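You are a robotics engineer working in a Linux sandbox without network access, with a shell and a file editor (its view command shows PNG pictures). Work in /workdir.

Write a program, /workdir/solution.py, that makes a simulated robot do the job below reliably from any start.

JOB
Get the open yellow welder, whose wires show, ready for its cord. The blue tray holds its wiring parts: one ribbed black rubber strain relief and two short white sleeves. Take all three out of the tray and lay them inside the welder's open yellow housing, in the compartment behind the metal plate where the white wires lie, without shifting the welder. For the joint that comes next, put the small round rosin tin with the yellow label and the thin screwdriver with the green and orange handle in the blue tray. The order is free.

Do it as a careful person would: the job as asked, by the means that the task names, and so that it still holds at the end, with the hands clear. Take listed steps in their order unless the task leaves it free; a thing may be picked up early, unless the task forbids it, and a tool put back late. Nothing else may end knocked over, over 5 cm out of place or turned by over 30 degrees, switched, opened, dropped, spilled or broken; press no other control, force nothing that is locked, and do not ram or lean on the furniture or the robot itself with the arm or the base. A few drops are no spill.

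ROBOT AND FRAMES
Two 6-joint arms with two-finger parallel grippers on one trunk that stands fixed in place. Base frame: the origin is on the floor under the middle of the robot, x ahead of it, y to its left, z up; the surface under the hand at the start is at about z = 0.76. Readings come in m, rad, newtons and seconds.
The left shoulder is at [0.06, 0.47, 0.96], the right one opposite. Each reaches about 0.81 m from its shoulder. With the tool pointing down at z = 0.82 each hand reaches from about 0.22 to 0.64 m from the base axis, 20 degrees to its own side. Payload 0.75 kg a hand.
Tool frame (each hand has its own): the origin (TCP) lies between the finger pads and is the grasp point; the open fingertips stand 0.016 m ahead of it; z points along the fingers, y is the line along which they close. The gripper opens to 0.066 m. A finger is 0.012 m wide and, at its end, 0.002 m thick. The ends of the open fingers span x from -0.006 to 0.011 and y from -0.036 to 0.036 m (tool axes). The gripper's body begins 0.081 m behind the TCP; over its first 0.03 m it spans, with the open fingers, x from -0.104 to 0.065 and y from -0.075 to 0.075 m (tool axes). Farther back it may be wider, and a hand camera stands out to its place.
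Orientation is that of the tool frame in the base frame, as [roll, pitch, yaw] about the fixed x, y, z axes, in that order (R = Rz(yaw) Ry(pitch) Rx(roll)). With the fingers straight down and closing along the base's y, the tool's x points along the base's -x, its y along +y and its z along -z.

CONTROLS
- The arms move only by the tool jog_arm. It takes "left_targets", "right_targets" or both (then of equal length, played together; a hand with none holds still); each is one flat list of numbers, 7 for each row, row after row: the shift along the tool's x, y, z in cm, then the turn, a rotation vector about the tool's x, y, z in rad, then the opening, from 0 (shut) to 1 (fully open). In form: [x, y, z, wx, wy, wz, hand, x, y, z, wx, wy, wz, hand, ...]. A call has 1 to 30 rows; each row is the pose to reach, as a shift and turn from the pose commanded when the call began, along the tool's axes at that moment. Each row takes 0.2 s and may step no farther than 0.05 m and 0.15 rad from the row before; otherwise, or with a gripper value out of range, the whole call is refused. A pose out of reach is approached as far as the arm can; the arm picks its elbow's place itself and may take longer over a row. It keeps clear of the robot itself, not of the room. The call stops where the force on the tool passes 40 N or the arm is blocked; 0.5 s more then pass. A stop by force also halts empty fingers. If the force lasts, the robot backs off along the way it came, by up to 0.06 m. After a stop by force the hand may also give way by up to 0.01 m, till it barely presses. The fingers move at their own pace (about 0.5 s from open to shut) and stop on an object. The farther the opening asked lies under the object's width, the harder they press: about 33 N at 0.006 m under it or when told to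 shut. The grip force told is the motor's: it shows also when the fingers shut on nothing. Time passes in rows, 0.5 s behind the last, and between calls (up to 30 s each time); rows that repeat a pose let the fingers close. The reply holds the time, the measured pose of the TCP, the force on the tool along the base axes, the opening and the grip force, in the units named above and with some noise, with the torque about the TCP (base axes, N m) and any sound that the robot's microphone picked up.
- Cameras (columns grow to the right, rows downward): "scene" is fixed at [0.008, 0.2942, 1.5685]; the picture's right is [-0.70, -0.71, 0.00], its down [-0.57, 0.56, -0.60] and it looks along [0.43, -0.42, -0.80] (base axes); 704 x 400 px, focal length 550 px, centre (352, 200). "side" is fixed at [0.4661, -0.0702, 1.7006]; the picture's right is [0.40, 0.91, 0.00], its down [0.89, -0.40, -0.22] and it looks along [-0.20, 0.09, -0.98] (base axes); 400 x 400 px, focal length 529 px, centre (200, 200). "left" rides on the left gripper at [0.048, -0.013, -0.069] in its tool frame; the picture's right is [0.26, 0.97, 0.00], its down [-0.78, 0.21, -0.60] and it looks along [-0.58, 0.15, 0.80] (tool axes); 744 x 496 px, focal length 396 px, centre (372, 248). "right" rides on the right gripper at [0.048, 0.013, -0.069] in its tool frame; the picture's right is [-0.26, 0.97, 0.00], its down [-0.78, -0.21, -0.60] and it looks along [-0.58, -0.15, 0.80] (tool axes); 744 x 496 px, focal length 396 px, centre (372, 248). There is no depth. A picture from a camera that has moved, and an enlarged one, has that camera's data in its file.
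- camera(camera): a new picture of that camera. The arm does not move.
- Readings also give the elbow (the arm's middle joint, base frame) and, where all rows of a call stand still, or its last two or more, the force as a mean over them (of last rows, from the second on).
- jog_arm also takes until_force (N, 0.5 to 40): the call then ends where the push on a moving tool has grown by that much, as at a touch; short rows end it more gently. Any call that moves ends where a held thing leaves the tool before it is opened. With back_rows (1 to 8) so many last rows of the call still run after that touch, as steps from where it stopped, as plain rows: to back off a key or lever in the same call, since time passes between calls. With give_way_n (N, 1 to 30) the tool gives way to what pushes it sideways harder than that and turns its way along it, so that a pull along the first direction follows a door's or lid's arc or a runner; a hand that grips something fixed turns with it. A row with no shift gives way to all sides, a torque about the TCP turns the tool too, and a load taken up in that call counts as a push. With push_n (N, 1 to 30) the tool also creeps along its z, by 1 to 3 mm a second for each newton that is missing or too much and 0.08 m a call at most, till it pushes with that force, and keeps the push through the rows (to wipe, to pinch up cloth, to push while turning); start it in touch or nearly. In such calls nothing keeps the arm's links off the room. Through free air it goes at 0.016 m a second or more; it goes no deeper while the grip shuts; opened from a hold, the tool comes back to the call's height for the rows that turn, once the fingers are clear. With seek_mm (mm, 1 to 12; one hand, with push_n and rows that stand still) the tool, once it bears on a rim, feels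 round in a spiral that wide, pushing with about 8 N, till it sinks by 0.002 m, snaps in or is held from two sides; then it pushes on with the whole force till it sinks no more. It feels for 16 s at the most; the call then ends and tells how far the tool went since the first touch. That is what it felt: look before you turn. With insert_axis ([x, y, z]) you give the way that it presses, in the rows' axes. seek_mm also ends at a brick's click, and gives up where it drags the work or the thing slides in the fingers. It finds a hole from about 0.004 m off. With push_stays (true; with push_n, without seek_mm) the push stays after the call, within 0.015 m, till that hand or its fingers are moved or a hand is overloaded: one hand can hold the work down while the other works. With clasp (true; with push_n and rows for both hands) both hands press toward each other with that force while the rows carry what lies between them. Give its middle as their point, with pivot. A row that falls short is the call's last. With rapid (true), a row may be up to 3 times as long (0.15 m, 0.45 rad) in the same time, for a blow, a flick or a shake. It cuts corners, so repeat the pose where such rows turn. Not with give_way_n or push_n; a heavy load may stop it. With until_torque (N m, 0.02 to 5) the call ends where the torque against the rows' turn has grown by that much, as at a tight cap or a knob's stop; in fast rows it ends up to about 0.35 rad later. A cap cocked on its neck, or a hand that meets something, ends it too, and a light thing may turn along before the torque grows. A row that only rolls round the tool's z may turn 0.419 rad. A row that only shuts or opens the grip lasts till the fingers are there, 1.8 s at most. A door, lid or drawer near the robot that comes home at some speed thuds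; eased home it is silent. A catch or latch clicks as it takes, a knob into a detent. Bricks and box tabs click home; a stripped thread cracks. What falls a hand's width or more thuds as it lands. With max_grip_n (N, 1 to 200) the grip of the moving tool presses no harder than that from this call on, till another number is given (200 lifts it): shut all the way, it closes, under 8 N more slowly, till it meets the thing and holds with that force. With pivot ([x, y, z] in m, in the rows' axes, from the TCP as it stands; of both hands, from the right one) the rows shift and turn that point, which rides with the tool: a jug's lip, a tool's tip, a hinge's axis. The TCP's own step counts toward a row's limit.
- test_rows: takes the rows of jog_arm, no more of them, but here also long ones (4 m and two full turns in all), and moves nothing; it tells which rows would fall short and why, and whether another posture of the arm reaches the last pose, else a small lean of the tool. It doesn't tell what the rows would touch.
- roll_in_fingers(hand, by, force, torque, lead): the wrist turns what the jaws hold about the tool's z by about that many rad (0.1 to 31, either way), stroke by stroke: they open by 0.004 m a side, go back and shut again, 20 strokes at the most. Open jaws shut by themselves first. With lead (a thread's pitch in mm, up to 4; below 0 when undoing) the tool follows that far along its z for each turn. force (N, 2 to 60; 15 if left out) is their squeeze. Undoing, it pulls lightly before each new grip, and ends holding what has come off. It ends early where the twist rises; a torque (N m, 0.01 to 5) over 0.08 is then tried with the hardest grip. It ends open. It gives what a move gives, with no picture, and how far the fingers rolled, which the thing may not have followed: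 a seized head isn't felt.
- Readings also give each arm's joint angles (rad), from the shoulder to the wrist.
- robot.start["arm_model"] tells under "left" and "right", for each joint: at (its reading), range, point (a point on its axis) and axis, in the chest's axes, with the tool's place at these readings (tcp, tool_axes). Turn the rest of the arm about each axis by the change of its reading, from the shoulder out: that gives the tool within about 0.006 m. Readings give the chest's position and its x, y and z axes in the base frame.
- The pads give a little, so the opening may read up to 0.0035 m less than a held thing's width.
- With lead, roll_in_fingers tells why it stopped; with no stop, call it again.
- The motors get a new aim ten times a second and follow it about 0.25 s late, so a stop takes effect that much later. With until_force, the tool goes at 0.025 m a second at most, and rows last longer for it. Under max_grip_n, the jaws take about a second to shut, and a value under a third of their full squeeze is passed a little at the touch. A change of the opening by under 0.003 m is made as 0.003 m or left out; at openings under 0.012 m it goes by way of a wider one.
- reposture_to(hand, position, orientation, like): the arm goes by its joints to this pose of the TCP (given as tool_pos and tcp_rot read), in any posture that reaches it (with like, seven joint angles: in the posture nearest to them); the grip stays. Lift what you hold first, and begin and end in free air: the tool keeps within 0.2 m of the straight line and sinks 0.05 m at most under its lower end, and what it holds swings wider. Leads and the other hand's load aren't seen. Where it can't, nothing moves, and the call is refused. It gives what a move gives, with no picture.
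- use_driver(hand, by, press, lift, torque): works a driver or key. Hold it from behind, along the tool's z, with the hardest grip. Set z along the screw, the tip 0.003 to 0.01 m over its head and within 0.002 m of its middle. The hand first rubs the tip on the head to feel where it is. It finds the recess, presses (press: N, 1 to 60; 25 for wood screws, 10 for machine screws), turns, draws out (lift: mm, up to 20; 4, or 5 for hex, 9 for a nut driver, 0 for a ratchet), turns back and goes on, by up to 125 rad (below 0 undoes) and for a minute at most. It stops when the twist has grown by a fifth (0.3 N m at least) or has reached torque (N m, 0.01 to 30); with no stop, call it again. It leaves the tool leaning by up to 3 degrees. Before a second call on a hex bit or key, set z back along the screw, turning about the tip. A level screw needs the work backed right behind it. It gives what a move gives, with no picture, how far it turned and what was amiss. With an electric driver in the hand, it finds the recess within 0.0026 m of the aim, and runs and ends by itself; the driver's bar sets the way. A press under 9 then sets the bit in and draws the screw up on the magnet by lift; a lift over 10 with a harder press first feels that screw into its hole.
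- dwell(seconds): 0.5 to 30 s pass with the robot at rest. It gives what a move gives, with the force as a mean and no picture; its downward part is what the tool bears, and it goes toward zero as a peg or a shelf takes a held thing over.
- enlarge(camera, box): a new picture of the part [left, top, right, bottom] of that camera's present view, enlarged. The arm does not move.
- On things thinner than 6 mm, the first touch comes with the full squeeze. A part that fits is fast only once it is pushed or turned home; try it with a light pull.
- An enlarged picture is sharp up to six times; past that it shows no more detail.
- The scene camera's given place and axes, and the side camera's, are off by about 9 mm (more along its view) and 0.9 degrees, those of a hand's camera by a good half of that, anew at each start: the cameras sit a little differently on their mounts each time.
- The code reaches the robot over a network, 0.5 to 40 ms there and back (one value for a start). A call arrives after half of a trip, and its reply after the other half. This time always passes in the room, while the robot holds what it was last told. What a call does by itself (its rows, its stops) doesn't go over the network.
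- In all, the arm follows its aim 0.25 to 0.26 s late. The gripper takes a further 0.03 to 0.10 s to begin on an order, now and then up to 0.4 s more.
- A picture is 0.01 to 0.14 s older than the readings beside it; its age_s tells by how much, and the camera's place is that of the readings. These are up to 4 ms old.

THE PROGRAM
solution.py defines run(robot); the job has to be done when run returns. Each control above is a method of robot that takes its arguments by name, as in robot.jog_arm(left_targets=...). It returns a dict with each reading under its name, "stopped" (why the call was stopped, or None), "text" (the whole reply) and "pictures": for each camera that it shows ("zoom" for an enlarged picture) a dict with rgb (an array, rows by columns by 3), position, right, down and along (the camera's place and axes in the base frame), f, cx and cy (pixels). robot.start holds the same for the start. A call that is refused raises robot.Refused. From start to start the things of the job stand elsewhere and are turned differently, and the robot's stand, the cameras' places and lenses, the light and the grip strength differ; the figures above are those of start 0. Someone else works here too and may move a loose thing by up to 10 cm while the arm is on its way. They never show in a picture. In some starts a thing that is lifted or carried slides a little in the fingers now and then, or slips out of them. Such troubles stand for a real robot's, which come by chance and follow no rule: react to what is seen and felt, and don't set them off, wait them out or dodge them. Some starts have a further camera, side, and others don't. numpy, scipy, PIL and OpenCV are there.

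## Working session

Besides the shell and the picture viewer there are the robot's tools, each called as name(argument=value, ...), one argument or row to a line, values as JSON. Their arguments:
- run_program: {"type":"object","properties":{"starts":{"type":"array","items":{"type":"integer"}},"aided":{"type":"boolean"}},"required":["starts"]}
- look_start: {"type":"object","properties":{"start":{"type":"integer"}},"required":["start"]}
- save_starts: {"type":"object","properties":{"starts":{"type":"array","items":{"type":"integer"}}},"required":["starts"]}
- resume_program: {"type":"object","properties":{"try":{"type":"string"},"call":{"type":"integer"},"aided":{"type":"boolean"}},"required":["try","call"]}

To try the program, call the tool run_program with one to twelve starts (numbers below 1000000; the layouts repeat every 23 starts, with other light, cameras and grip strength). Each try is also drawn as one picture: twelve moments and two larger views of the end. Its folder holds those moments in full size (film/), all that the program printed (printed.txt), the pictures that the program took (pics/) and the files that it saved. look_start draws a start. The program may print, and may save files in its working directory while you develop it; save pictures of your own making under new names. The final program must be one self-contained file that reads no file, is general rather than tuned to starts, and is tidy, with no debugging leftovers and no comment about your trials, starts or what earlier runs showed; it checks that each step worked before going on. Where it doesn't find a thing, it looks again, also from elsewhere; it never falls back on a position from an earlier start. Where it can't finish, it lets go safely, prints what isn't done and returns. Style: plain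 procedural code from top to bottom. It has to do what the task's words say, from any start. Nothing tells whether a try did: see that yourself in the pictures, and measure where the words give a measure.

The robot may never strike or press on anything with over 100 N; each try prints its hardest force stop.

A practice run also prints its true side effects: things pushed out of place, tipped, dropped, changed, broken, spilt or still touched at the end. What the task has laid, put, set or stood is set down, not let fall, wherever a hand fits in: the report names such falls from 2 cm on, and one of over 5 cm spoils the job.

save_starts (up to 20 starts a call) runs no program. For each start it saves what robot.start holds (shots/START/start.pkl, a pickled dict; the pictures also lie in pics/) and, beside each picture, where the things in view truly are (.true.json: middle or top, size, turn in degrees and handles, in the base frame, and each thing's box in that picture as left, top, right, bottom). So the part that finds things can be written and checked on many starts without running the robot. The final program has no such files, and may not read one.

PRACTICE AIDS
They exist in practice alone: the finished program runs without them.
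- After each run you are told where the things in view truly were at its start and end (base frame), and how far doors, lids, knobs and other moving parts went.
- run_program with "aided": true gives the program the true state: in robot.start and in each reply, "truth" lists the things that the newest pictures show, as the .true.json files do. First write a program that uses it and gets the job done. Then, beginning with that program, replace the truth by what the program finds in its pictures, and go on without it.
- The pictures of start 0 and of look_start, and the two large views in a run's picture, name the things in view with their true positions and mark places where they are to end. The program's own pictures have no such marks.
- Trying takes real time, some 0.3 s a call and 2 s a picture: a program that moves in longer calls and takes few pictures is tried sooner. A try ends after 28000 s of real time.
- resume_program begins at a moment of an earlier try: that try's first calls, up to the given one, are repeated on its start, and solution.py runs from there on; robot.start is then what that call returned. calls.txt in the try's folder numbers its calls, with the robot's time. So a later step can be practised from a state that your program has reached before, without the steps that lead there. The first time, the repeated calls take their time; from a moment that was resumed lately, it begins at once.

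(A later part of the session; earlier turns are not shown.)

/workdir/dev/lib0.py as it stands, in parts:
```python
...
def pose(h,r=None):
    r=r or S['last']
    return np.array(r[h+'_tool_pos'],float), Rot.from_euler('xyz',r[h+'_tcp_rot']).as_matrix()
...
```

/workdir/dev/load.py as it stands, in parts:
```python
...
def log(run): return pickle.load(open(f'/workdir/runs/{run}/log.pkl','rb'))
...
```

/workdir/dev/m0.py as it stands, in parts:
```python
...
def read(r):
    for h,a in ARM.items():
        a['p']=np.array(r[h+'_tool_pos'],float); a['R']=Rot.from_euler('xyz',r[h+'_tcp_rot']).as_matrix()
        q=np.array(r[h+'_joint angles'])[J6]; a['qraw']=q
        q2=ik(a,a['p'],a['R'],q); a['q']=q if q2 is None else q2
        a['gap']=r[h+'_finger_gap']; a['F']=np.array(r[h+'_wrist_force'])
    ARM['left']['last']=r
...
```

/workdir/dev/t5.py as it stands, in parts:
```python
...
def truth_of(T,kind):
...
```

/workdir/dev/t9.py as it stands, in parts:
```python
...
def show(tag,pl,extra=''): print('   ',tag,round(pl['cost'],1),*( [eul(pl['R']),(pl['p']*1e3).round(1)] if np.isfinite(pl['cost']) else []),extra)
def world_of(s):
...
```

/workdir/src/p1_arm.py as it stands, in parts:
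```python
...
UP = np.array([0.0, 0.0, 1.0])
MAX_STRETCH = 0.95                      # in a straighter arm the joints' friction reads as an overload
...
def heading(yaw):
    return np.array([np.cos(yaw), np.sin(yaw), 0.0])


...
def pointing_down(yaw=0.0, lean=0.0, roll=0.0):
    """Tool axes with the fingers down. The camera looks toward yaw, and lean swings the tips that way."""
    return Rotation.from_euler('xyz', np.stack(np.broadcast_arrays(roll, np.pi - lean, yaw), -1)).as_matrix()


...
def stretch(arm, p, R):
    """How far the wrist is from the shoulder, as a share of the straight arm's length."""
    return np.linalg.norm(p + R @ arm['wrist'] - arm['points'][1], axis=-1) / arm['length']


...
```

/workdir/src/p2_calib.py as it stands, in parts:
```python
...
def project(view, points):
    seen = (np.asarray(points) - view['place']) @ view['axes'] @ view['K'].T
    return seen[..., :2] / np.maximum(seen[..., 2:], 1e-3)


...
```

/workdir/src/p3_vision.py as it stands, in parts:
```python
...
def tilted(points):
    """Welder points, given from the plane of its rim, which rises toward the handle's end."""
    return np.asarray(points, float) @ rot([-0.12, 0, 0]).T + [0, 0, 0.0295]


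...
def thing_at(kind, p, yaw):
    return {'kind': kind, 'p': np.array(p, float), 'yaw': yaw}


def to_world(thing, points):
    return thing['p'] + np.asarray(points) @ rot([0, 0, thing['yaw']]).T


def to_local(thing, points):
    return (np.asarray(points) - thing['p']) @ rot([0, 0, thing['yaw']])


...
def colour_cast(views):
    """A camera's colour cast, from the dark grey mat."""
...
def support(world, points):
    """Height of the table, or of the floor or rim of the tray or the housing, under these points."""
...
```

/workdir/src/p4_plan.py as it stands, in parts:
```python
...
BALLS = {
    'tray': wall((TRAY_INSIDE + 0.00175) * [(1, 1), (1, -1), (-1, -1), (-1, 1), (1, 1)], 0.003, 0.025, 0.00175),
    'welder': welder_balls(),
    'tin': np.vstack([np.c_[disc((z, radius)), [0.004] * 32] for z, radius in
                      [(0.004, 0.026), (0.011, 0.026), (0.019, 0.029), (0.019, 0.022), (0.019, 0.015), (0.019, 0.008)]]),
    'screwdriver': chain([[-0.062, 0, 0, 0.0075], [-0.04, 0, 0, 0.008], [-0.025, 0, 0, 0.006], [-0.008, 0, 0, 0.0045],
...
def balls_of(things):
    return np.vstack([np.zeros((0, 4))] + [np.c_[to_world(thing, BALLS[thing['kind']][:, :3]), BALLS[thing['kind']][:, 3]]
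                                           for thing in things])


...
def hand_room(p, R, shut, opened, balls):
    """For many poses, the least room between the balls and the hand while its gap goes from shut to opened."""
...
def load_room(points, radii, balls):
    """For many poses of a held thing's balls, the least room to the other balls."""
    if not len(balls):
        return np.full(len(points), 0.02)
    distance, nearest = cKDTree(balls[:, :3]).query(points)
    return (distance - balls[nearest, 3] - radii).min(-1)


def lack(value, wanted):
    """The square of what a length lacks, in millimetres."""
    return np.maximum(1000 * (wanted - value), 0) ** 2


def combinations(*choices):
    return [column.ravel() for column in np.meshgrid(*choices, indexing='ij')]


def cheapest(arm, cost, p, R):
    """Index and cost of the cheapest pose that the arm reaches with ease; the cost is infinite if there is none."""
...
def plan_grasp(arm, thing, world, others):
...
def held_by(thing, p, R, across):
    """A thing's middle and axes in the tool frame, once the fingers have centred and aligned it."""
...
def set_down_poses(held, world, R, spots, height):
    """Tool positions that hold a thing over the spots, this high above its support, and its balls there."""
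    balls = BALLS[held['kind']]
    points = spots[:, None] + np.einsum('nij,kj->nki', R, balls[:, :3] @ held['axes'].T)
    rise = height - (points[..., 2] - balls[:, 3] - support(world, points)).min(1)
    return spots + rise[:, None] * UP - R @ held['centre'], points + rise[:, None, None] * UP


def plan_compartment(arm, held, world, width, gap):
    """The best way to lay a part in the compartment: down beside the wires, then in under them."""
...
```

```bash
cd /workdir && cat src/p4_plan.py; cat dev/dbg.py dev/load.py dev/base.py
```

```text
# ---------------------------------------------------------------- room for the hand

def chain(knots, spacing=0.002):
    """Balls (x, y, z, radius) along a line through such knots."""
    knots = np.array(knots, float)
    way = np.r_[0, np.cumsum(np.linalg.norm(np.diff(knots[:, :3], axis=0), axis=1))]
    steps = np.linspace(0, way[-1], int(way[-1] / spacing) + 2)
    return np.stack([np.interp(steps, way, column) for column in knots.T], 1)


def wall(corners, low, high, radius):
    return np.vstack([chain([[x, y, z, radius] for x, y in corners], 0.0025)
                      for z in np.linspace(low, high - radius, int((high - low) / 0.003) + 1)])


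def welder_balls():
    shell = [(-0.0155, -0.022), (-0.087, -0.022), (-0.087, 0.022), (0.029, 0.022), (0.029, -0.022),
             (0.0155, -0.022), (0.0155, -0.121), (-0.0155, -0.121), (-0.0155, -0.022)]
    heater = [(-0.032, 0.033), (-0.032, 0.08), (-0.018, 0.176), (0.018, 0.176), (0.032, 0.08), (0.032, 0.033)]
    wires = [[(-0.008, 0.0225, 0.006), (-0.001, 0.014, 0.006), (0, 0.008, 0.006), (-0.004, -0.004, 0.003), (-0.006, -0.016, 0)],
             [(0.007, 0.0225, 0.006), (0.012, 0.008, 0.006), (0.009, 0, 0.004), (-0.001, -0.016, 0)]]
    posts = [(-0.0065, -0.0135), (0.0075, -0.0125), (0.0205, 0.001), (-0.08, 0.0165), (-0.08, -0.0145)]
    balls = np.vstack([wall(shell, -0.018, 0, 0.0013), wall([(-0.031, 0.029), (0.031, 0.029)], -0.02, 0.024, 0.003),
                       wall(heater, -0.008, 0.013, 0.002)]
                      + [chain([[*point, 0.002] for point in wire]) for wire in wires]
                      + [chain([[x, y, -0.016, 0.003], [x, y, -0.004, 0.003]]) for x, y in posts])
    return np.c_[tilted(balls[:, :3]), balls[:, 3]]


BALLS = {
    'tray': wall((TRAY_INSIDE + 0.00175) * [(1, 1), (1, -1), (-1, -1), (-1, 1), (1, 1)], 0.003, 0.025, 0.00175),
    'welder': welder_balls(),
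    'tin': np.vstack([np.c_[disc((z, radius)), [0.004] * 32] for z, radius in
                      [(0.004, 0.026), (0.011, 0.026), (0.019, 0.029), (0.019, 0.022), (0.019, 0.015), (0.019, 0.008)]]),
    'screwdriver': chain([[-0.062, 0, 0, 0.0075], [-0.04, 0, 0, 0.008], [-0.025, 0, 0, 0.006], [-0.008, 0, 0, 0.0045],
                          [-0.002, 0, 0, 0.002], [0.0675, 0, 0, 0.002]]),
    'sleeve': chain([[-0.0105, 0, 0, 0.0025], [0.0105, 0, 0, 0.0025]]),
    'strain relief': chain([[-0.019, 0, 0, 0.0035], [-0.002, 0, 0, 0.006], [0.0045, 0, 0, 0.0075],
                            [0.011, 0, 0, 0.004], [0.0185, 0, 0, 0.0038]])}


def balls_of(things):
    return np.vstack([np.zeros((0, 4))] + [np.c_[to_world(thing, BALLS[thing['kind']][:, :3]), BALLS[thing['kind']][:, 3]]
                                           for thing in things])


def obstacles(world, but):
    return balls_of([thing for kind, thing in world.items() if kind in SHAPES and kind != but])


def gap_to_box(*excesses):
    """Distance to a box-like body from how far a point lies beyond each pair of its faces."""
    return np.sqrt(sum(np.maximum(e, 0) ** 2 for e in excesses)) + np.minimum(np.maximum.reduce(excesses), 0)


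def hand_room(p, R, shut, opened, balls):
    """For many poses, the least room between the balls and the hand while its gap goes from shut to opened."""
    balls = balls[np.linalg.norm(balls[:, :2] - p[:, :2].mean(0), axis=1) < np.where(balls[:, 2] > TABLE + 0.03, 0.16, 0.085)]
    room = np.full(len(p), 0.02)
    shut, opened = np.broadcast_to(shut, room.shape), np.broadcast_to(opened, room.shape)
    for part in np.array_split(np.arange(len(p)), len(p) // 200 + 1) if len(balls) else []:
        x, y, z = np.moveaxis(((balls[:, :3] - p[part, None]) @ R[part]).astype(np.float32), 2, 0)
        y, back = np.abs(y), -z
        finger = gap_to_box(np.maximum(0.98 * (x - 0.0057 - 0.19 * back), 0.94 * (-x - 0.0057 - 0.36 * back)),
                            np.maximum(0.9 * (y - opened[part, None] / 2 - 0.0026 - 0.47 * np.minimum(back, 0.054)),
                                       shut[part, None] / 2 + 0.1 * back - y), z)
        body = np.minimum(gap_to_box(np.abs(x + 0.025) - 0.085, y - 0.075 + 0.04 * (np.abs(x) > 0.035), 0.097 - back),
                          gap_to_box(np.abs(x - 0.048) - 0.018, y - 0.035, 0.078 - back))
        room[part] = np.minimum((np.minimum(finger, body) - balls[:, 3]).min(1), 0.02)
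    return room


def load_room(points, radii, balls):
    """For many poses of a held thing's balls, the least room to the other balls."""
    if not len(balls):
        return np.full(len(points), 0.02)
    distance, nearest = cKDTree(balls[:, :3]).query(points)
    return (distance - balls[nearest, 3] - radii).min(-1)


def lack(value, wanted):
    """The square of what a length lacks, in millimetres."""
    return np.maximum(1000 * (wanted - value), 0) ** 2


def combinations(*choices):
    return [column.ravel() for column in np.meshgrid(*choices, indexing='ij')]


def cheapest(arm, cost, p, R):
    """Index and cost of the cheapest pose that the arm reaches with ease; the cost is infinite if there is none."""
    share = stretch(arm, p, R)
    cost = np.where(share < MAX_STRETCH - 0.004, cost + 60 * np.maximum(share - 0.91, 0), np.inf)
    for i in np.argsort(cost)[:400]:
        if np.isfinite(cost[i]) and posture(arm, p[i], R[i]) is not None:
            return i, cost[i]
    return 0, np.inf


# ---------------------------------------------------------------- choosing grasps

# Places along a round thing's axis at which to grip it, as (x, width there), and the lean that suits it.
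GRIPS = {
    'sleeve': ([(x, 0.005) for x in (-0.006, -0.003, 0.0, 0.003, 0.006)], 0.5),
    'strain relief': ([(-0.008, 0.011), (0.001, 0.015), (0.005, 0.015), (0.008, 0.015)], 0.5),
    'screwdriver': ([(-0.042, 0.016), (-0.034, 0.016)], 0.0)}


def plan_rod_grasp(arm, thing, world, others, turns=(0, np.pi)):
    """The best grasp across a lying round thing."""
    kind, (grips, best_lean) = thing['kind'], GRIPS[thing['kind']]
    rest = SHAPES[kind]['rest']
    grip, turn, skew, lean, roll, spare, aside = combinations(
        range(len(grips)), turns, [-0.25, 0, 0.25], [-0.2, 0, 0.2, 0.35, 0.5, 0.6],
        [0] if kind == 'sleeve' else [-0.4, -0.2, 0, 0.2, 0.4], [0.004, 0.007], [-0.0025, 0, 0.0025])
    x, width = np.array(grips)[grip].T
    gap, R = width + 2 * spare, pointing_down(thing['yaw'] + turn + skew, lean, roll)
    p = to_world(thing, np.c_[x, aside, 0 * x])
    lowest = 0.0057 * np.abs(R[:, 2, 0]) + (gap / 2 + 0.0026) * np.abs(R[:, 2, 1])
    p[:, 2] += np.maximum(lowest - rest + (-0.0008 if kind == 'sleeve' else 0.0015), -0.0045)
    bite = thing['p'][2] - p[:, 2] + 0.0057 * np.abs(R[:, 2, 0])
    ahead = -x * np.cos(turn)
    cost = (lack(hand_room(p, R, width, gap, obstacles(world, kind)), 0.003)
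            + 0.15 * lack(hand_room(p, R, width, gap, balls_of(others)), 0.003)
            + 0.25 * lack(spare - np.abs(aside) - 0.006 * np.abs(skew), 0.006) + 2 * lack(bite, 0.003)
            + 8 * np.abs(lean - best_lean) + 3 * np.abs(roll) + 4 * np.abs(skew) + 100 * np.abs(aside))
    if kind in PARTS:
        cost += 250 * np.abs(ahead - 0.003)
    i, cost = cheapest(arm, cost, p, R)
    return {'cost': cost, 'p': p[i], 'R': R[i], 'gap': gap[i], 'width': width[i], 'way': np.zeros(3), 'across': True}


def plan_end_grasp(arm, thing, world, others):
    """The best grasp of a wiring part by its two ends, for one that lies along a wall."""
    length = 0.025 if thing['kind'] == 'sleeve' else 0.044
    turn, lean, aside, along, spare = combinations([-np.pi / 2, np.pi / 2], np.arange(-0.25, 0.5, 0.08),
                                                   np.arange(-0.005, 0.0051, 0.001), [-0.002, 0, 0.002], [0.004, 0.006])
    gap, R = length + 2 * spare, pointing_down(thing['yaw'] + turn, lean)
    p = to_world(thing, np.c_[along, aside, 0 * aside])
    p[:, 2] += 0.0057 * np.abs(R[:, 2, 0]) - SHAPES[thing['kind']]['rest']
    x, _, z = np.einsum('ni,nij->jn', thing['p'] - p, R)
    cost = (lack(hand_room(p, R, length, gap, obstacles(world, thing['kind'])), 0.002)
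            + 0.15 * lack(hand_room(p, R, length, gap, balls_of(others)), 0.003)
            + 0.25 * lack(spare - np.abs(along), 0.005) + lack(-z, 0.002) + 0.7 * lack(0.0057 - np.abs(x), 0.003) + 10)
    i, cost = cheapest(arm, cost, p, R)
    return {'cost': cost, 'p': p[i], 'R': R[i], 'gap': gap[i], 'width': length, 'way': np.zeros(3), 'across': False}


def plan_tin_grasp(arm, thing, world):
    """The lid is as wide as the open hand, so the fingers come down beside its middle and slide in low."""
    yaw, lean, way, height = combinations(np.arange(-np.pi, np.pi, np.pi / 12), [0.0, 0.15, 0.3, 0.45], [-1, 1], [0.006, 0.01])
    R = pointing_down(yaw, lean)
    p = thing['p'] + height[:, None] * UP
    ways = (0.019 + 0.01 * np.abs(lean))[:, None] * way[:, None] * np.c_[np.cos(yaw), np.sin(yaw), 0 * yaw]
    balls = obstacles(world, 'tin')
    room = np.minimum(hand_room(p, R, 0.06, FULL_GAP, balls), hand_room(p - ways, R, 0.06, FULL_GAP, balls))
    cost = 0.4 * lack(room, 0.006) + 6 * np.abs(lean - 0.15) + 0.5 * np.abs(yaw) + 1.5 * (way < 0) + 200 * height
    i, cost = cheapest(arm, cost, p, R)
    return {'cost': cost, 'p': p[i], 'R': R[i], 'gap': FULL_GAP, 'width': 0.063, 'way': ways[i], 'across': False}


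def plan_grasp(arm, thing, world, others):
    if thing['kind'] == 'tin':
        return plan_tin_grasp(arm, thing, world)
    grasp = plan_rod_grasp(arm, thing, world, others)
    if thing['kind'] in PARTS and grasp['cost'] > 10:
        return min(grasp, plan_end_grasp(arm, thing, world, others), key=lambda plan: plan['cost'])
    return grasp


def held_by(thing, p, R, across):
    """A thing's middle and axes in the tool frame, once the fingers have centred and aligned it."""
    centre, axes = (thing['p'] - p) @ R, R.T @ rot([0, 0, thing['yaw']])
    if across:
        along = unit(axes[:, 0] * [1, 0, 1])
        up = np.cross(along, [0, 1, 0])
        up *= np.sign(up @ axes[:, 2])
        axes = np.c_[along, np.cross(up, along), up]
    return {'kind': thing['kind'], 'centre': centre * [1, 0, 1], 'axes': axes}


# ---------------------------------------------------------------- choosing where to set down

def set_down_poses(held, world, R, spots, height):
    """Tool positions that hold a thing over the spots, this high above its support, and its balls there."""
    balls = BALLS[held['kind']]
    points = spots[:, None] + np.einsum('nij,kj->nki', R, balls[:, :3] @ held['axes'].T)
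    rise = height - (points[..., 2] - balls[:, 3] - support(world, points)).min(1)
    return spots + rise[:, None] * UP - R @ held['centre'], points + rise[:, None, None] * UP


def plan_compartment(arm, held, world, width, gap):
    """The best way to lay a part in the compartment: down beside the wires, then in under them."""
    welder, radii = world['welder'], BALLS[held['kind']][:, 3]
    yaw, lean, roll, x, y, height = combinations(
        [-0.5, -0.25, 0, 0.25, 0.5], [0.2, 0.3, 0.4, 0.5, 0.6], [-0.3, -0.15, 0, 0.15, 0.3],
        np.arange(-0.018, 0.0, 0.0025), [-0.002, 0.001, 0.004], [0.003, 0.006, 0.009])
    R = pointing_down(welder['yaw'] + yaw, lean, roll)
    keep = stretch(arm, welder['p'] + 0.02 * UP, R) < MAX_STRETCH + 0.03
    if not keep.any():
        return {'cost': np.inf}
    yaw, roll, x, y, height, R = (column[keep] for column in (yaw, roll, x, y, height, R))
    p, points = set_down_poses(held, world, R, to_world(welder, np.c_[x, y, 0 * x]), height)
    inward, balls = heading(welder['yaw']), balls_of([welder])
    balls = balls[np.linalg.norm(balls[:, :2] - welder['p'][:2] + 0.02 * inward[:2], axis=1) < 0.06]
    slide = np.maximum((to_local(welder, points)[..., 0] + radii).max(1) + 0.013, 0)[:, None] * inward
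    room = np.minimum.reduce([load_room(points - share * slide[:, None], radii, balls) for share in (0, 0.5, 1)])
    under = 0.006 if held['kind'] == 'strain relief' else 0.003
    cost = (lack(hand_room(p, R, width, gap, balls), 0.004) + 0.6 * lack(room, 0.005) + 0.012 * lack(x, 0.0)
            + 0.05 * lack(-y, 0.002) + 0.1 * lack(height, under) + 150 * height + np.abs(yaw) + np.abs(roll))
    i, cost = cheapest(arm, cost, p, R)
    return {'cost': cost, 'p': p[i], 'R': R[i], 'way': slide[i], 'spot': points[i].mean(0)}


def plan_tray(arm, held, world, others, width, gap):
    """The best way to set a thing down in the tray."""
    kind, tray, radii = held['kind'], world['tray'], BALLS[held['kind']][:, 3]
    far = np.sign(to_local(tray, tray['p'] + [1, 0, 0])[1])
    if kind == 'tin':
        lean = np.arctan2(-held['axes'][0, 2], -held['axes'][2, 2])
        yaw, lean, roll, x, y, height = combinations(
            np.pi / 2 + np.add.outer([0, np.pi], [-0.3, 0, 0.3]).ravel(), lean + np.array([0, 0.1, 0.2]), [-0.12, 0, 0.12],
            np.arange(-0.02, 0.021, 0.002), -far * np.array([0.003, 0.0045, 0.006]), [0.0005])
    elif kind == 'screwdriver':
        yaw, lean, roll, x, y, height = combinations(
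            np.add.outer([0, np.pi], np.arange(-0.3, 0.31, 0.075)).ravel(), [-0.3, -0.15, 0, 0.15, 0.3], [-0.4, -0.2, 0, 0.2, 0.4],
            [-0.014, -0.011, 0.011, 0.014], np.outer([-1, 1], np.arange(0.022, 0.036, 0.002)).ravel(), [0.001])
    else:
        yaw, lean, roll, x, y, height = combinations(
            np.arange(0, 2 * np.pi, np.pi / 4), np.arange(-0.25, 0.65, 0.12), [0],
            np.arange(-0.03, 0.031, 0.01), [-0.01, 0, 0.01], [0.0015])
    R = pointing_down(tray['yaw'] + yaw, lean, roll)
    p, points = set_down_poses(held, world, R, to_world(tray, np.c_[x, y, 0 * x]), height)
    axes = R @ held['axes']
    balls, neighbours = obstacles(world, kind), balls_of(others)
    room = np.minimum(load_room(points + 0.002 * UP, radii, balls), load_room(points, radii, neighbours))
    cost = lack(hand_room(p, R, width, gap, np.vstack([balls, neighbours])), 0.0025) + lack(room, 0.0025) + 2 * np.abs(roll)
    if kind == 'tin':
        cost += 0.02 * lack(np.abs(x), 0.03) + 0.1 * lack(np.abs(y), 0.007) + 300 * (1 - axes[:, 2, 2])
        cost += 2.0 * (to_world(tray, np.c_[x, y, 0 * x])[:, 1] < tray['p'][1])
    elif kind == 'screwdriver':
        fall = points[:, 0, 2] - radii[0] - TABLE - TRAY_FLOOR
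        cost += 0.04 * lack(-fall, -0.002) + 20 * (1 - in_tray(world, points).mean(1)) + 50 * ~in_tray(world, points[:, 0])
    else:
        cost += 100 * np.hypot(x, y) + 30 * axes[:, 2, 0] ** 2 + 0.02 * lack(room, 0.015)
    i, cost = cheapest(arm, cost, p, R)
    return {'cost': cost, 'p': p[i], 'R': R[i], 'way': np.zeros(3), 'spot': points[i].mean(0)}


import pickle, time, traceback
np.set_printoptions(precision=4, suppress=True, linewidth=220)
DEBUG = {}
LOG = []
class Spy:
    def __init__(s, robot):
        s.r = robot; s.start = robot.start; s.Refused = robot.Refused; s.truth = robot.start.get('truth'); LOG.append(('start', {}, robot.start))
    def __getattr__(s, name):
        f = getattr(s.r, name)
        def call(**kw):
            out = f(**kw); LOG.append((name, kw, out))
            if 'truth' in out: s.truth = out['truth']
            if name == 'jog_arm':
                extra = [x[:110] for x in out['text'].split('\n') if not x.startswith(('left_', 'right_', 'chest', 'time', 'left joints', 'right joints', 'stops so far'))]
                if extra: print('!! call', len(LOG) - 1, extra)
            return out
        return call
def true_thing(robot, name, k=0):
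    return [x for x in robot.truth if x['name'] == name][k]
_run = run
def run(robot):
    try: _run(Spy(robot))
    except Exception: traceback.print_exc()
    finally: pickle.dump((LOG, DEBUG), open('log.pkl', 'wb'))
import pickle, sys, numpy as np
np.set_printoptions(precision=4, suppress=True, linewidth=220)
def ns(parts=('p1_arm','p2_calib')):
    g={'DEBUG':{}}
    for p in parts: exec(compile(open(f'/workdir/src/{p}.py').read(),p,'exec'),g)
    return g
def log(run): return pickle.load(open(f'/workdir/runs/{run}/log.pkl','rb'))
def replay(g,L):
    """yield (i, hand, list of joint commands, motors after, reply)"""
    arms={h:g['make_arm'](L[0][2],h) for h in ('left','right')}
    from scipy.spatial.transform import Rotation
    out=[]
    for i,(n,kw,r) in enumerate(L):
        if n=='reposture_to':
            a=arms[kw['hand']]; a['command']=np.array(kw['like'])[g['JOINTS']]; g['take_readings'](a,r)
        if n=='jog_arm':
            for h,a in arms.items():
                if h+'_targets' not in kw: continue
                p0,R0,_=g['forward'](a,a['command']); q=a['command']; Q=[]; m0=a['motors'].copy(); c0=a['command'].copy()
                for row in np.array(kw[h+'_targets']).reshape(-1,7):
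                    R1=R0@g['rot'](row[3:6]); q2=g['inverse'](a,p0+R0@(row[:3]/100-g['TIP'])+R1@g['TIP'],R1,q); q=q if q2 is None else q2; Q.append(q)
                g['take_readings'](a,r); a['command']=a['motors'].copy() if r['stopped'] else q
                out.append(dict(i=i,hand=h,Q=np.array(Q),c0=c0,m0=m0,m=a['motors'].copy(),r=r))
    return out

def table(run,lo,hi):
    g=ns(); L,D=log(run)
    for e in replay(g,L):
        if lo<=e['i']<=hi:
            h=e['hand']; print(e['i'],h[0],len(e['Q']),'dcmd',((e['Q'][-1]-e['c0'])*1e3).round().astype(int),'dmot',((e['m']-e['m0'])*1e3).round().astype(int),'lag',((e['Q'][-1]-e['m'])*1e3).round().astype(int), 'F',e['r'][h+'_wrist_force'], round(e['m'][2],2), e['r'][h+'_finger_gap'])
def setup(robot):
    arms=[make_arm(robot.start,h) for h in ('left','right')]
    for a in arms: reposture(robot,a,*rest_pose(a))
    views=[]
    for a in arms: views+=survey(robot,a)
    ok=calibrate(arms,views); x=DEBUG['x']
    print(ok,len(views),DEBUG['good'],(x[24]*1e3).round(1))
    DEBUG['views']=views; DEBUG['arms']=arms
    return arms
def mm(x): return (np.array(x)*1e3).round(1).tolist()
def tell(robot,a,*names):
    DEBUG.setdefault('close',[]).append(snap(robot,a))
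    print('   ',[(t['name'][:9],mm(t['centre']),round(t['yaw']),round(t.get('tilt',0))) for t in robot.truth if t['name'] in names])
def come(robot,a,p,R,h=0.02):
    z=max(a['p'][2],0.84)
    move(robot,a,[(np.r_[a['p'][:2],z],a['R']),(np.r_[p[:2],max(z,p[2]+h+0.03)],R),(p+UP*(h+0.012),R)])
    e0=a['p']-p; shift(robot,a,p+UP*(h+0.006)); e1=a['p']-p; home_in(robot,a,p+UP*h)
    print('  come',mm(e0[:2]),mm(e1[:2]),mm(a['p']-p),'stretch',round(stretch(a,p,R),3))
def probe(robot,a,p,R,top=0.815):
    come(robot,a,np.r_[p[:2],top],R,0.0); z=a['p'][2]; out=[]
    while z>p[2]:
        z=a['p'][2]-0.004; z0=a['p'][2]; shift(robot,a,np.r_[p[:2],z],free=False); out.append(float(round(a['p'][2]*1e3,1)))
        if a['p'][2]>z0-0.001 and len(out)>1 and out[-2]-out[-1]<1 and (len(out)<3 or out[-3]-out[-2]<2): break
    print('  probe',mm(p[:2]),out[-4:],mm(a['p']-p)[:2])
```

View /workdir/start0/pics/000_side.png

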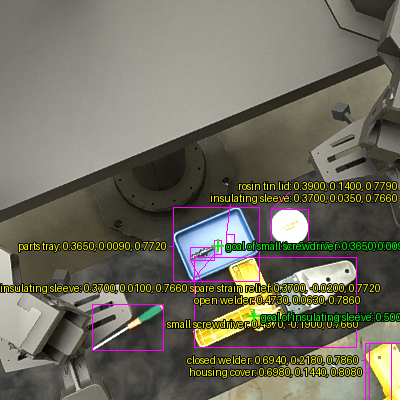

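```bash
cd /workdir && cat dev/t5.py dev/t6.py dev/t9.py dev/e8.py; ls runs runs/011_start2 | head -50
```

```text
import sys,time; sys.path.insert(0,'dev')
from load import *
globals().update(ns(('p1_arm','p2_calib','p3_vision')))
NAMES={'tray':'parts tray','welder':'open welder','tin':'rosin tin','screwdriver':'small screwdriver','sleeve':'insulating sleeve','strain relief':'spare strain relief'}
def truth_of(T,kind):
    out=[]
    for t in T:
        if t['name']==NAMES[kind]:
            p=np.array(t['centre']); y=np.radians(t['yaw'])
            if kind=='welder': y+=np.pi/2; p=p+rot([0,0,y])@[0.027,-0.0275,0]
            if kind in('welder','tray'): p[2]=TABLE
            if kind=='tin': p[2]-=0.01
            out.append(thing_at(kind,p,y))
    return out
def err(f,T):
    t=min(truth_of(T,f['kind']),key=lambda t:np.linalg.norm(t['p']-f['p'])); per=SHAPES[f['kind']]['period']
    return f"{((f['p']-t['p'])*1e3).round(1)} {np.degrees(wrap(f['yaw']-t['yaw'],per or 1e-9)):.1f} m{f['match']:.2f} s{f['seen']:.2f}"
if __name__=='__main__':
  for run in ['008_start1','008_start2','008_start5','008_start7']:
    L,D=log(run); V=D['views']; T=L[0][2]['truth']
    for a in D['arms']: a['cast']=colour_cast([v for v in V if v['arm'] is a])
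    print(run,[a['cast'] for a in D['arms']])
    for kind in SHAPES:
        t0=time.time(); z=TABLE+SHAPES[kind]['rest']+(TRAY_FLOOR if kind in('sleeve','strain relief') else 0)
        lo,hi=np.array([0.25,-0.45]),np.array([0.62,0.45])
        if kind in('sleeve','strain relief'): lo,hi=np.array([0.25,-0.1]),np.array([0.5,0.2])
        C=[fit(c,V) for c in candidates(kind,V,z,lo,hi,3)]
        print('  ',kind,[err(c,T) for c in C],round(time.time()-t0,1))
import sys; sys.path.insert(0,'dev')
from t5 import *
def tile(th,v,size=330,margin=20,gamma=0.8):
    P=np.vstack([project(v,to_world(th,p)) for _,p in SHAPES[th['kind']]['pieces']]); c=(P.min(0)+P.max(0))/2; h=np.ptp(P,axis=0).max()/2+margin; Z=size/2/h
    M=np.array([[Z,0,size/2-Z*c[0]],[0,Z,size/2-Z*c[1]]]); t=cv2.warpAffine(v['rgb'],M,(size,size),flags=cv2.INTER_CUBIC); t=(255*(t/255)**gamma).astype(np.uint8)
    for _,p in SHAPES[th['kind']]['pieces']:
        u=project(v,to_world(th,p))@M[:,:2].T+M[:,2]
        cv2.polylines(t,[cv2.convexHull((u*16).astype(np.int32))],True,(255,0,0),1,cv2.LINE_AA,4)
    return t
def sheet(tiles,n,path='view/a.png'):
    tiles=list(tiles); tiles+=[tiles[0]*0]*(-len(tiles)%n)
    cv2.imwrite(path,np.vstack([np.hstack(tiles[i:i+n]) for i in range(0,len(tiles),n)])[...,::-1])
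if __name__=='__main__':
  tiles=[]
  for run in ['008_start1','008_start5','008_start7']:
    L,D=log(run); V=D['views']; T=L[0][2]['truth']
    for a in D['arms']: a['cast']=colour_cast([v for v in V if v['arm'] is a])
    w=fit(truth_of(T,'welder')[0],V)
    print(run,[(i,err(fit(w,[v]),T)) for i,v in enumerate(V) if fit(w,[v])['seen']>0.95])
    ok=[v for v in V if fit(w,[v])['seen']>0.9]; ok.sort(key=lambda v:np.linalg.norm(v['place']-w['p']))
    tiles+=[tile(w,v,380) for v in ok[:3]]
  sheet(tiles,3)
import sys,json; sys.path.insert(0,'dev')
from load import *
import t5
globals().update(ns(('p1_arm','p2_calib','p3_vision','p4_plan')))
import time
def eul(R): r,p,y=Rotation.from_matrix(R).as_euler('xyz'); return np.array([wrap(y+np.pi),p,wrap(r+np.pi)*-1]).round(2)
def show(tag,pl,extra=''): print('   ',tag,round(pl['cost'],1),*( [eul(pl['R']),(pl['p']*1e3).round(1)] if np.isfinite(pl['cost']) else []),extra)
def world_of(s):
    st=pickle.load(open(f'shots/{s}/start.pkl','rb')); T=json.load(open(f'shots/{s}/pics/000_scene.true.json'))['things']
    for c in ('left','right','side'):
        try: T+=json.load(open(f'shots/{s}/pics/000_{c}.true.json'))['things']
        except Exception: pass
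    W={k:t5.truth_of(T,k)[0] for k in ('tray','welder','tin','screwdriver')}; W['screwdriver']['p'][2]=0.767
    parts=[]
    for k in PARTS:
        for t in t5.truth_of(T,k):
            if all(np.linalg.norm(t['p']-o['p'])>0.002 for o in parts): t['p'][2]=TABLE+TRAY_FLOOR+SHAPES[k]['rest']; parts.append(t)
    return [make_arm(st,h) for h in ('left','right')],W,parts
if __name__=='__main__':
  for s in map(int,sys.argv[1:]):
    arms,W,parts=world_of(s); print(s,W['welder']['p'],W['tray']['p'])
    for th in parts:
        others=[o for o in parts if o is not th] if th['kind']=='sleeve' else []
        for a in arms:
            t0=time.time(); g=plan_grasp(a,th,W,others); h=held_by(th,g['p'],g['R'],g['across']); pl=plan_compartment(a,h,W,g['width'],max(0.012,g['width']+0.004))
            show(th['kind'][:6]+a['hand'][0],g,g['gap']); show('      ->',pl,(to_local(W['welder'],pl['spot'])*1e3).round(1) if 'spot' in pl else '')
    a=arms[0]; g=plan_grasp(a,W['tin'],W,[]); show('tin',g); h=held_by(W['tin'],g['p'],g['R'],False); pl=plan_tray(a,h,W,[],0.063,0.066); show('      ->',pl,to_local(W['tray'],pl['spot']))
    W['tin']['p']=np.r_[pl['spot'][:2],TABLE+TRAY_FLOOR]
    a=arms[1]; t0=time.time(); g=plan_grasp(a,W['screwdriver'],W,[]); show('scr',g); h=held_by(W['screwdriver'],g['p'],g['R'],True); pl=plan_tray(a,h,W,[],0.016,0.021); show('      ->',pl,(to_local(W['tray'],pl['spot']),time.time()-t0))
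def run(robot):
    arms=setup(robot); a=arms[0]; robot.camera(camera='scene')
    tin=np.array(true_thing(robot,'rosin tin')['centre']); tray=np.array(true_thing(robot,'parts tray')['centre']); N=('rosin tin','rosin tin lid','parts tray')
    set_gap(robot,a,0.01); probe(robot,a,np.array([0.33,0.28,0.75]),pointing_down(0,0),0.775)
    set_gap(robot,a,0.066); R=pointing_down(0,0.1)
    p=np.r_[tin[:2],0.763]; b=p-[0.022,0,0]
    come(robot,a,b,R,0.027); tell(robot,a,*N)
    shift(robot,a,b); print(mm(a['p']-b),a['gap']); shift(robot,a,p,0.004,free=False); print(mm(a['p']-p),a['gap']); tell(robot,a,*N)
    set_gap(robot,a,0.0); print('shut',a['gap'],mm(a['p']-p)); tell(robot,a,*N)
    shift(robot,a,p+UP*0.008,free=False); print(a['gap'],mm(a['p']-p)); tell(robot,a,*N)
    shift(robot,a,p+UP*0.04,free=False); print(a['gap'],mm(a['p']-p)); tell(robot,a,*N)
    shift(robot,a,p+UP*0.01); shift(robot,a,p-UP*0.001,free=False);  print(a['gap'],mm(a['p']-p)); tell(robot,a,*N)
    set_gap(robot,a,0.066); print('open',a['gap']); tell(robot,a,*N)
    shift(robot,a,p+UP*0.035,0.004,free=False); print(a['gap'],mm(a['p']-p)); tell(robot,a,*N)
    tin=np.array(true_thing(robot,'rosin tin')['centre']); p=np.r_[tin[:2],0.763]
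    shift(robot,a,p+UP*0.03); home_in(robot,a,p+UP*0.025); shift(robot,a,p+UP*0.012,0.003,free=False); print('straight down',a['gap'],mm(a['p']-p)); tell(robot,a,*N)
    set_gap(robot,a,0.0); print('shut',a['gap'],mm(a['p']-p)); tell(robot,a,*N)
    set_gap(robot,a,0.066)
    move(robot,a,[(a['p']+UP*0.1,a['R']),rest_pose(a)])
    a=arms[1]; robot.camera(camera='scene'); s=true_thing(robot,'small screwdriver'); yaw=np.radians(s['yaw']); N=('small screwdriver',)
    p=np.array(s['centre'])-0.025*heading(yaw); p[2]=0.7615; R=pointing_down(wrap(yaw,np.pi),0); set_gap(robot,a,0.032)
    come(robot,a,p,R,0.025); tell(robot,a,*N); shift(robot,a,p); set_gap(robot,a,0); print(a['gap'],mm(a['p']-p)); tell(robot,a,*N)
    shift(robot,a,p+UP*0.035,free=False); print(a['gap'],mm(a['p']-p)); tell(robot,a,*N)
    shift(robot,a,p,free=False); set_gap(robot,a,0.025); shift(robot,a,p+UP*0.04); tell(robot,a,*N)
    move(robot,a,[(a['p']+UP*0.1,a['R']),rest_pose(a)])
runs:
003_start2
004_start2
005_start2
006_start2
007_start2
008_start1
008_start2
008_start5
008_start7
009_start2
010_start2
011_start2

runs/011_start2:
calls.txt
film
film.png
log.pkl
pics
printed.txt
solution.py
```

```bash
cd /workdir && cat > dev/t10.py <<'E'
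import sys; sys.path.insert(0,'dev')
from t5 import *
L,D=log('008_start2'); V=D['views']; T=L[0][2]['truth']
for a in D['arms']: a['cast']=colour_cast([v for v in V if v['arm'] is a])
w=fit(truth_of(T,'welder')[0],V)
ok=[v for v in V if fit(w,[v])['seen']>0.9]; ok.sort(key=lambda v:np.linalg.norm(v['place']-w['p']))
tiles=[]
for v in ok[:2]:
    n=0.00025; us=np.arange(-0.1,0.05,n); vs=np.arange(0.05,-0.135,-n)
    U,W=np.meshgrid(us,vs); P=to_world(w,tilted(np.stack([U,W,0*U-0.005],-1))); px=project(v,P).astype(np.float32)
    t=cv2.remap(v['rgb'],px[...,0],px[...,1],cv2.INTER_CUBIC)
    for u in np.arange(-0.1,0.05,0.02): cv2.putText(t,f'{u*1e3:.0f}',(int((u+0.1)/n),12),0,0.4,(255,0,0)); cv2.line(t,(int((u+0.1)/n),0),(int((u+0.1)/n),20),(255,0,0))
    for y in np.arange(-0.12,0.05,0.02): cv2.putText(t,f'{y*1e3:.0f}',(0,int((0.05-y)/n)),0,0.4,(255,0,0)); cv2.line(t,(0,int((0.05-y)/n)),(20,int((0.05-y)/n)),(255,0,0))
    cv2.drawMarker(t,(int(0.1/n),int((0.05+0.022)/n)),(0,255,0),cv2.MARKER_CROSS,14,2)
    tiles.append(t)
cv2.imwrite('view/a.png',np.hstack(tiles)[...,::-1])
print([ (t['name'],t.get('centre'),t.get('size')) for t in T if 'welder' in t['name'] or 'goal' in t['name']])
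E
python dev/t10.py; cat start0/pics/000_side.true.json 2>/dev/null | head -c 1500; ls start0/pics
```

```text
[('open welder', [0.423, 0.113, 0.786], [0.301, 0.121, 0.052]), ('closed welder', [0.644, 0.268, 0.786], [0.301, 0.121, 0.052])]
000_left.json
000_left.png
000_right.json
000_right.png
000_scene.json
000_scene.png
000_side.json
000_side.png
```

View /workdir/view/a.png

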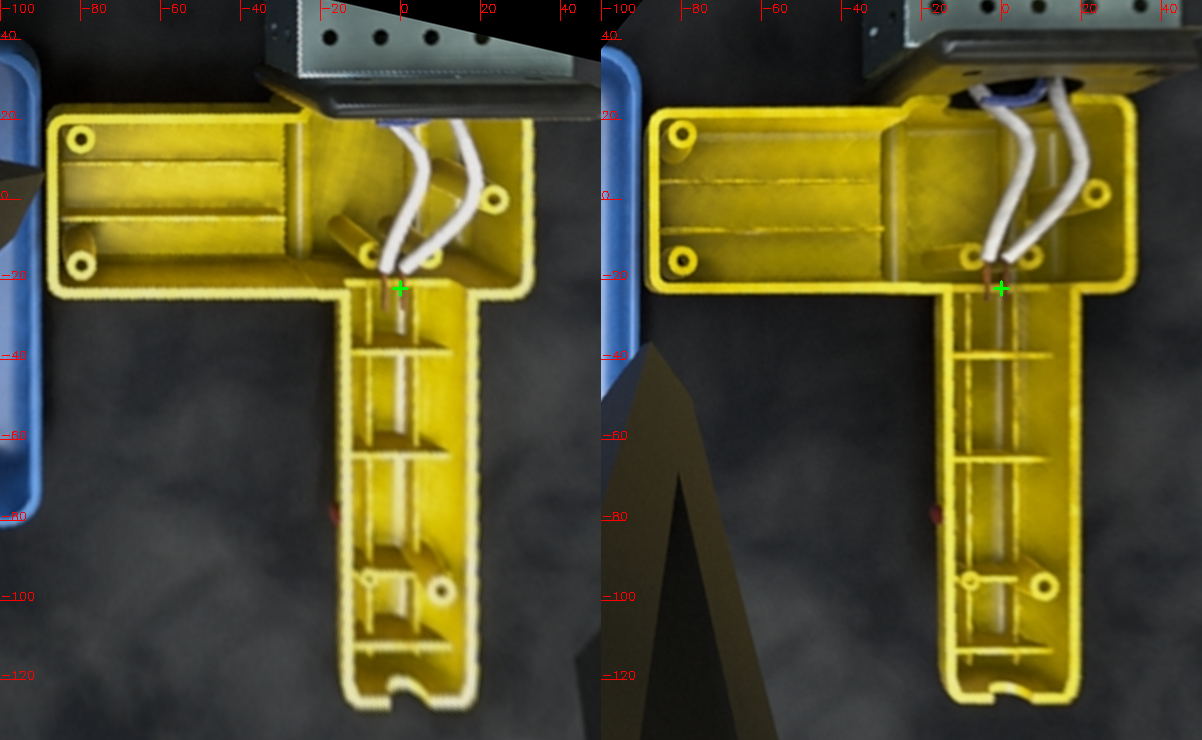

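```bash
cd /workdir && python - <<'E'
import re
s=open('src/p4_plan.py').read()
s=s.replace("""# Places along a round thing's axis at which to grip it, as (x, width there), and the lean that suits it.
GRIPS = {
    'sleeve': ([(x, 0.005) for x in (-0.006, -0.003, 0.0, 0.003, 0.006)], 0.5),
    'strain relief': ([(-0.008, 0.011), (0.001, 0.015), (0.005, 0.015), (0.008, 0.015)], 0.5),
    'screwdriver': ([(-0.042, 0.016), (-0.034, 0.016)], 0.0)}
""","""# Places along a round thing's axis at which to grip it, as (x, width there), and the lean that suits it.
# A part that is held by its rear end with a leaning hand can be passed in under the welder's wires.
GRIPS = {
    'sleeve': ([(x, 0.005) for x in (-0.006, -0.003, 0.0, 0.003, 0.006)], 0.5),
    'strain relief': ([(-0.015, 0.009), (-0.008, 0.011), (0.0045, 0.015), (0.017, 0.0075)], 0.5),
    'screwdriver': ([(-0.042, 0.016), (-0.034, 0.016)], 0.0)}
""")
s=s.replace("""        cost += 250 * np.abs(ahead - 0.003)
""","""        cost += 300 * (ahead.max() - ahead)
""")
a=s.index("def plan_compartment"); b=s.index("def plan_tray")
s=s[:a]+'''def plan_compartment(arm, held, world, laid, width, gap):
    """The best way to lay a part in the compartment: down beside the wires, then in under them."""
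    welder, radii, thick = world['welder'], BALLS[held['kind']][:, 3], held['kind'] == 'strain relief'
    yaw, lean, roll, x, y, height = combinations(
        [-0.4, -0.2, 0, 0.2, 0.4], [0.2, 0.3, 0.4, 0.5, 0.6], [-0.15, 0, 0.15, 0.3, 0.45], np.arange(-0.016, -0.003, 0.003),
        [-0.003, -0.001, 0.001, 0.003] if thick else [0.0, 0.003, 0.006, 0.009], [0.002, 0.004, 0.007])
    R = pointing_down(welder['yaw'] + yaw, lean, roll)
    keep = stretch(arm, welder['p'] + 0.02 * UP, R) < MAX_STRETCH + 0.03
    if not keep.any():
        return {'cost': np.inf}
    yaw, roll, x, y, height, R = (column[keep] for column in (yaw, roll, x, y, height, R))
    p, points = set_down_poses(held, world, R, to_world(welder, np.c_[x, y, 0 * x]), height)
    inward, balls = heading(welder['yaw']), balls_of([welder])
    balls = balls[np.linalg.norm(balls[:, :2] - welder['p'][:2] + 0.02 * inward[:2], axis=1) < 0.06]
    slide = np.maximum((to_local(welder, points)[..., 0] + radii).max(1) + 0.013, 0)[:, None] * inward
    room = np.minimum.reduce([load_room(points - share * slide[:, None], radii, balls) for share in (0, 0.33, 0.67, 1)])
    cost = (lack(hand_room(p, R, width, gap, balls), 0.004) + 0.6 * lack(room, 0.004) + 0.02 * lack(x, -0.004)
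            + 0.3 * lack(load_room(points, radii, balls_of(laid)), 0.001) + 0.1 * lack(height, 0.004) + 150 * height
            + 0.1 * lack(hand_room(p, R, width, gap, balls_of(laid)), 0.001) + np.abs(yaw) + np.abs(roll))
    if not thick:
        cost += 0.025 * lack(y, 0.011)
    i, cost = cheapest(arm, cost, p, R)
    return {'cost': cost, 'p': p[i], 'R': R[i], 'way': slide[i]}


'''+s[b:]
s=s.replace("""    return {'cost': cost, 'p': p[i], 'R': R[i], 'way': np.zeros(3), 'spot': points[i].mean(0)}""","""    return {'cost': cost, 'p': p[i], 'R': R[i], 'way': np.zeros(3)}


def let_go_at(held, world, p, R):
    \"\"\"Where a held thing comes to lie when it is let go at this pose.\"\"\"
    centre, along = p + R @ held['centre'], R @ held['axes'][:, 0]
    centre[2] = support(world, centre) + SHAPES[held['kind']]['rest']
    return thing_at(held['kind'], centre, np.arctan2(along[1], along[0]))""")
open('src/p4_plan.py','w').write(s)

t=open('dev/t9.py').read()
a=t.index("if __name__")
t=t[:a]+'''if __name__=='__main__':
  for s in map(int,sys.argv[1:]):
    arms,W,parts=world_of(s); print(s,W['welder']['p'],W['tray']['p']); laid=[]; a=arms[0]
    for i,th in enumerate(parts):
        t0=time.time(); g=plan_grasp(a,th,W,parts[i+1:]); h=held_by(th,g['p'],g['R'],g['across']); pl=plan_compartment(a,h,W,laid,g['width'],max(0.012,g['width']+0.004))
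        laid.append(let_go_at(h,W,pl['p'],pl['R']))
        show(th['kind'][:6],g,(g['gap'].round(3),(h['centre']*1e3).round(1))); show('      ->',pl,((to_local(W['welder'],pl['p']+pl['R']@h['centre'])*1e3).round(1),round(time.time()-t0,1)))
'''
open('dev/t9.py','w').write(t)
E
python dev/t9.py 0 1 2 3 5 2>&1 | sed 's/array//g; s/np.float64//g'
```

```text
0 [0.5    0.0355 0.76  ] [0.365 0.009 0.76 ]
    sleeve 2.1 [-0.25  0.5  -0.  ] [364.   10.  765.7] ((0.019), ([-5.4,  0. ,  2.3]))
          -> 2.7 [ 0.2  0.6 -0. ] [484.4  40.4 780.6] (([-10. ,   6. ,  21.8]), 0.7)
    sleeve 0.0 [ 0.   0.5 -0. ] [364.   35.  765.7] ((0.019), ([-5.5,  0. ,  2.4]))
          -> 2.8 [ 0.2  0.6 -0. ] [484.2  40.3 780.6] (([-10. ,   6. ,  21.8]), 0.7)
    strain 0.6 [-1.57  0.5  -0.  ] [370.  -5. 768.] ((0.023), ([-14.7,  -0. ,   4.3]))
          -> 2.3 [ 0.   0.4 -0. ] [474.7  36.5 779.7] (([-10. ,   1. ,  21.4]), 1.1)
1 [0.5665 0.033  0.76  ] [0.365 0.009 0.76 ]
    sleeve 2.1 [-0.25  0.5  -0.  ] [364.   10.  765.7] ((0.019), ([-5.4,  0. ,  2.3]))
          -> 7.9 [ 0.22  0.6  -0.15] [550.8  31.9 781.3] (([-10. ,  -0. ,  22.5]), 0.4)
    sleeve 0.0 [ 0.   0.5 -0. ] [364.   35.  765.7] ((0.019), ([-5.5,  0. ,  2.4]))
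          -> 7.9 [ 0.02  0.6  -0.  ] [547.5  35.6 780.7] (([-13. ,   3. ,  21.9]), 0.4)
    strain 0.6 [-1.57  0.5  -0.  ] [370.  -5. 768.] ((0.023), ([-14.7,  -0. ,   4.3]))
          -> 6.0 [ 0.02  0.5  -0.15] [535.5  30.1 780.2] (([-16. ,  -3. ,  23.5]), 0.6)
2 [0.45   0.0855 0.76  ] [0.315 0.059 0.76 ]
    sleeve 2.1 [-0.25  0.5  -0.  ] [314.   60.  765.7] ((0.019), ([-5.4,  0. ,  2.3]))
          -> 2.7 [0.   0.4  0.15] [434.2  91.2 781.4] (([-10. ,   6. ,  21.4]), 0.9)
    sleeve 0.0 [ 0.   0.5 -0. ] [314.   85.  765.7] ((0.019), ([-5.5,  0. ,  2.4]))
          -> 2.6 [0.   0.4  0.15] [434.   91.1 781.4] (([-10. ,   6. ,  21.4]), 0.9)
    strain 0.6 [-1.57  0.5  -0.  ] [320.  45. 768.] ((0.023), ([-14.7,  -0. ,   4.3]))
          -> 2.2 [ 0.   0.3 -0. ] [427.6  84.5 781.9] (([-7. , -1. , 22.2]), 1.2)
3 [0.5    0.0355 0.76  ] [0.365 0.009 0.76 ]
    sleeve 2.1 [-0.25  0.5  -0.  ] [364.   10.  765.7] ((0.019), ([-5.4,  0. ,  2.3]))
          -> 2.7 [ 0.2  0.6 -0. ] [484.4  40.4 780.6] (([-10. ,   6. ,  21.8]), 0.7)
    sleeve 0.0 [ 0.   0.5 -0. ] [364.   35.  765.7] ((0.019), ([-5.5,  0. ,  2.4]))
          -> 2.8 [ 0.2  0.6 -0. ] [484.2  40.3 780.6] (([-10. ,   6. ,  21.8]), 0.7)
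    strain 0.6 [-1.57  0.5  -0.  ] [370.  -5. 768.] ((0.023), ([-14.7,  -0. ,   4.3]))
          -> 2.3 [ 0.   0.4 -0. ] [474.7  36.5 779.7] (([-10. ,   1. ,  21.4]), 1.1)
5 [0.55   0.0855 0.76  ] [0.415 0.059 0.76 ]
    sleeve 2.1 [-0.25  0.5  -0.  ] [414.   60.  765.7] ((0.019), ([-5.4,  0. ,  2.3]))
          -> 2.7 [ 0.2  0.6 -0. ] [534.4  90.4 780.6] (([-10. ,   6. ,  21.8]), 0.8)
    sleeve 0.0 [ 0.   0.5 -0. ] [414.   85.  765.7] ((0.019), ([-5.5,  0. ,  2.4]))
          -> 2.8 [ 0.2  0.6 -0. ] [534.2  90.3 780.6] (([-10. ,   6. ,  21.8]), 0.7)
    strain 0.6 [-1.57  0.5  -0.  ] [420.  45. 768.] ((0.023), ([-14.7,  -0. ,   4.3]))
          -> 2.3 [ 0.   0.4 -0. ] [524.7  86.5 779.7] (([-10. ,   1. ,  21.4]), 1.1)
```

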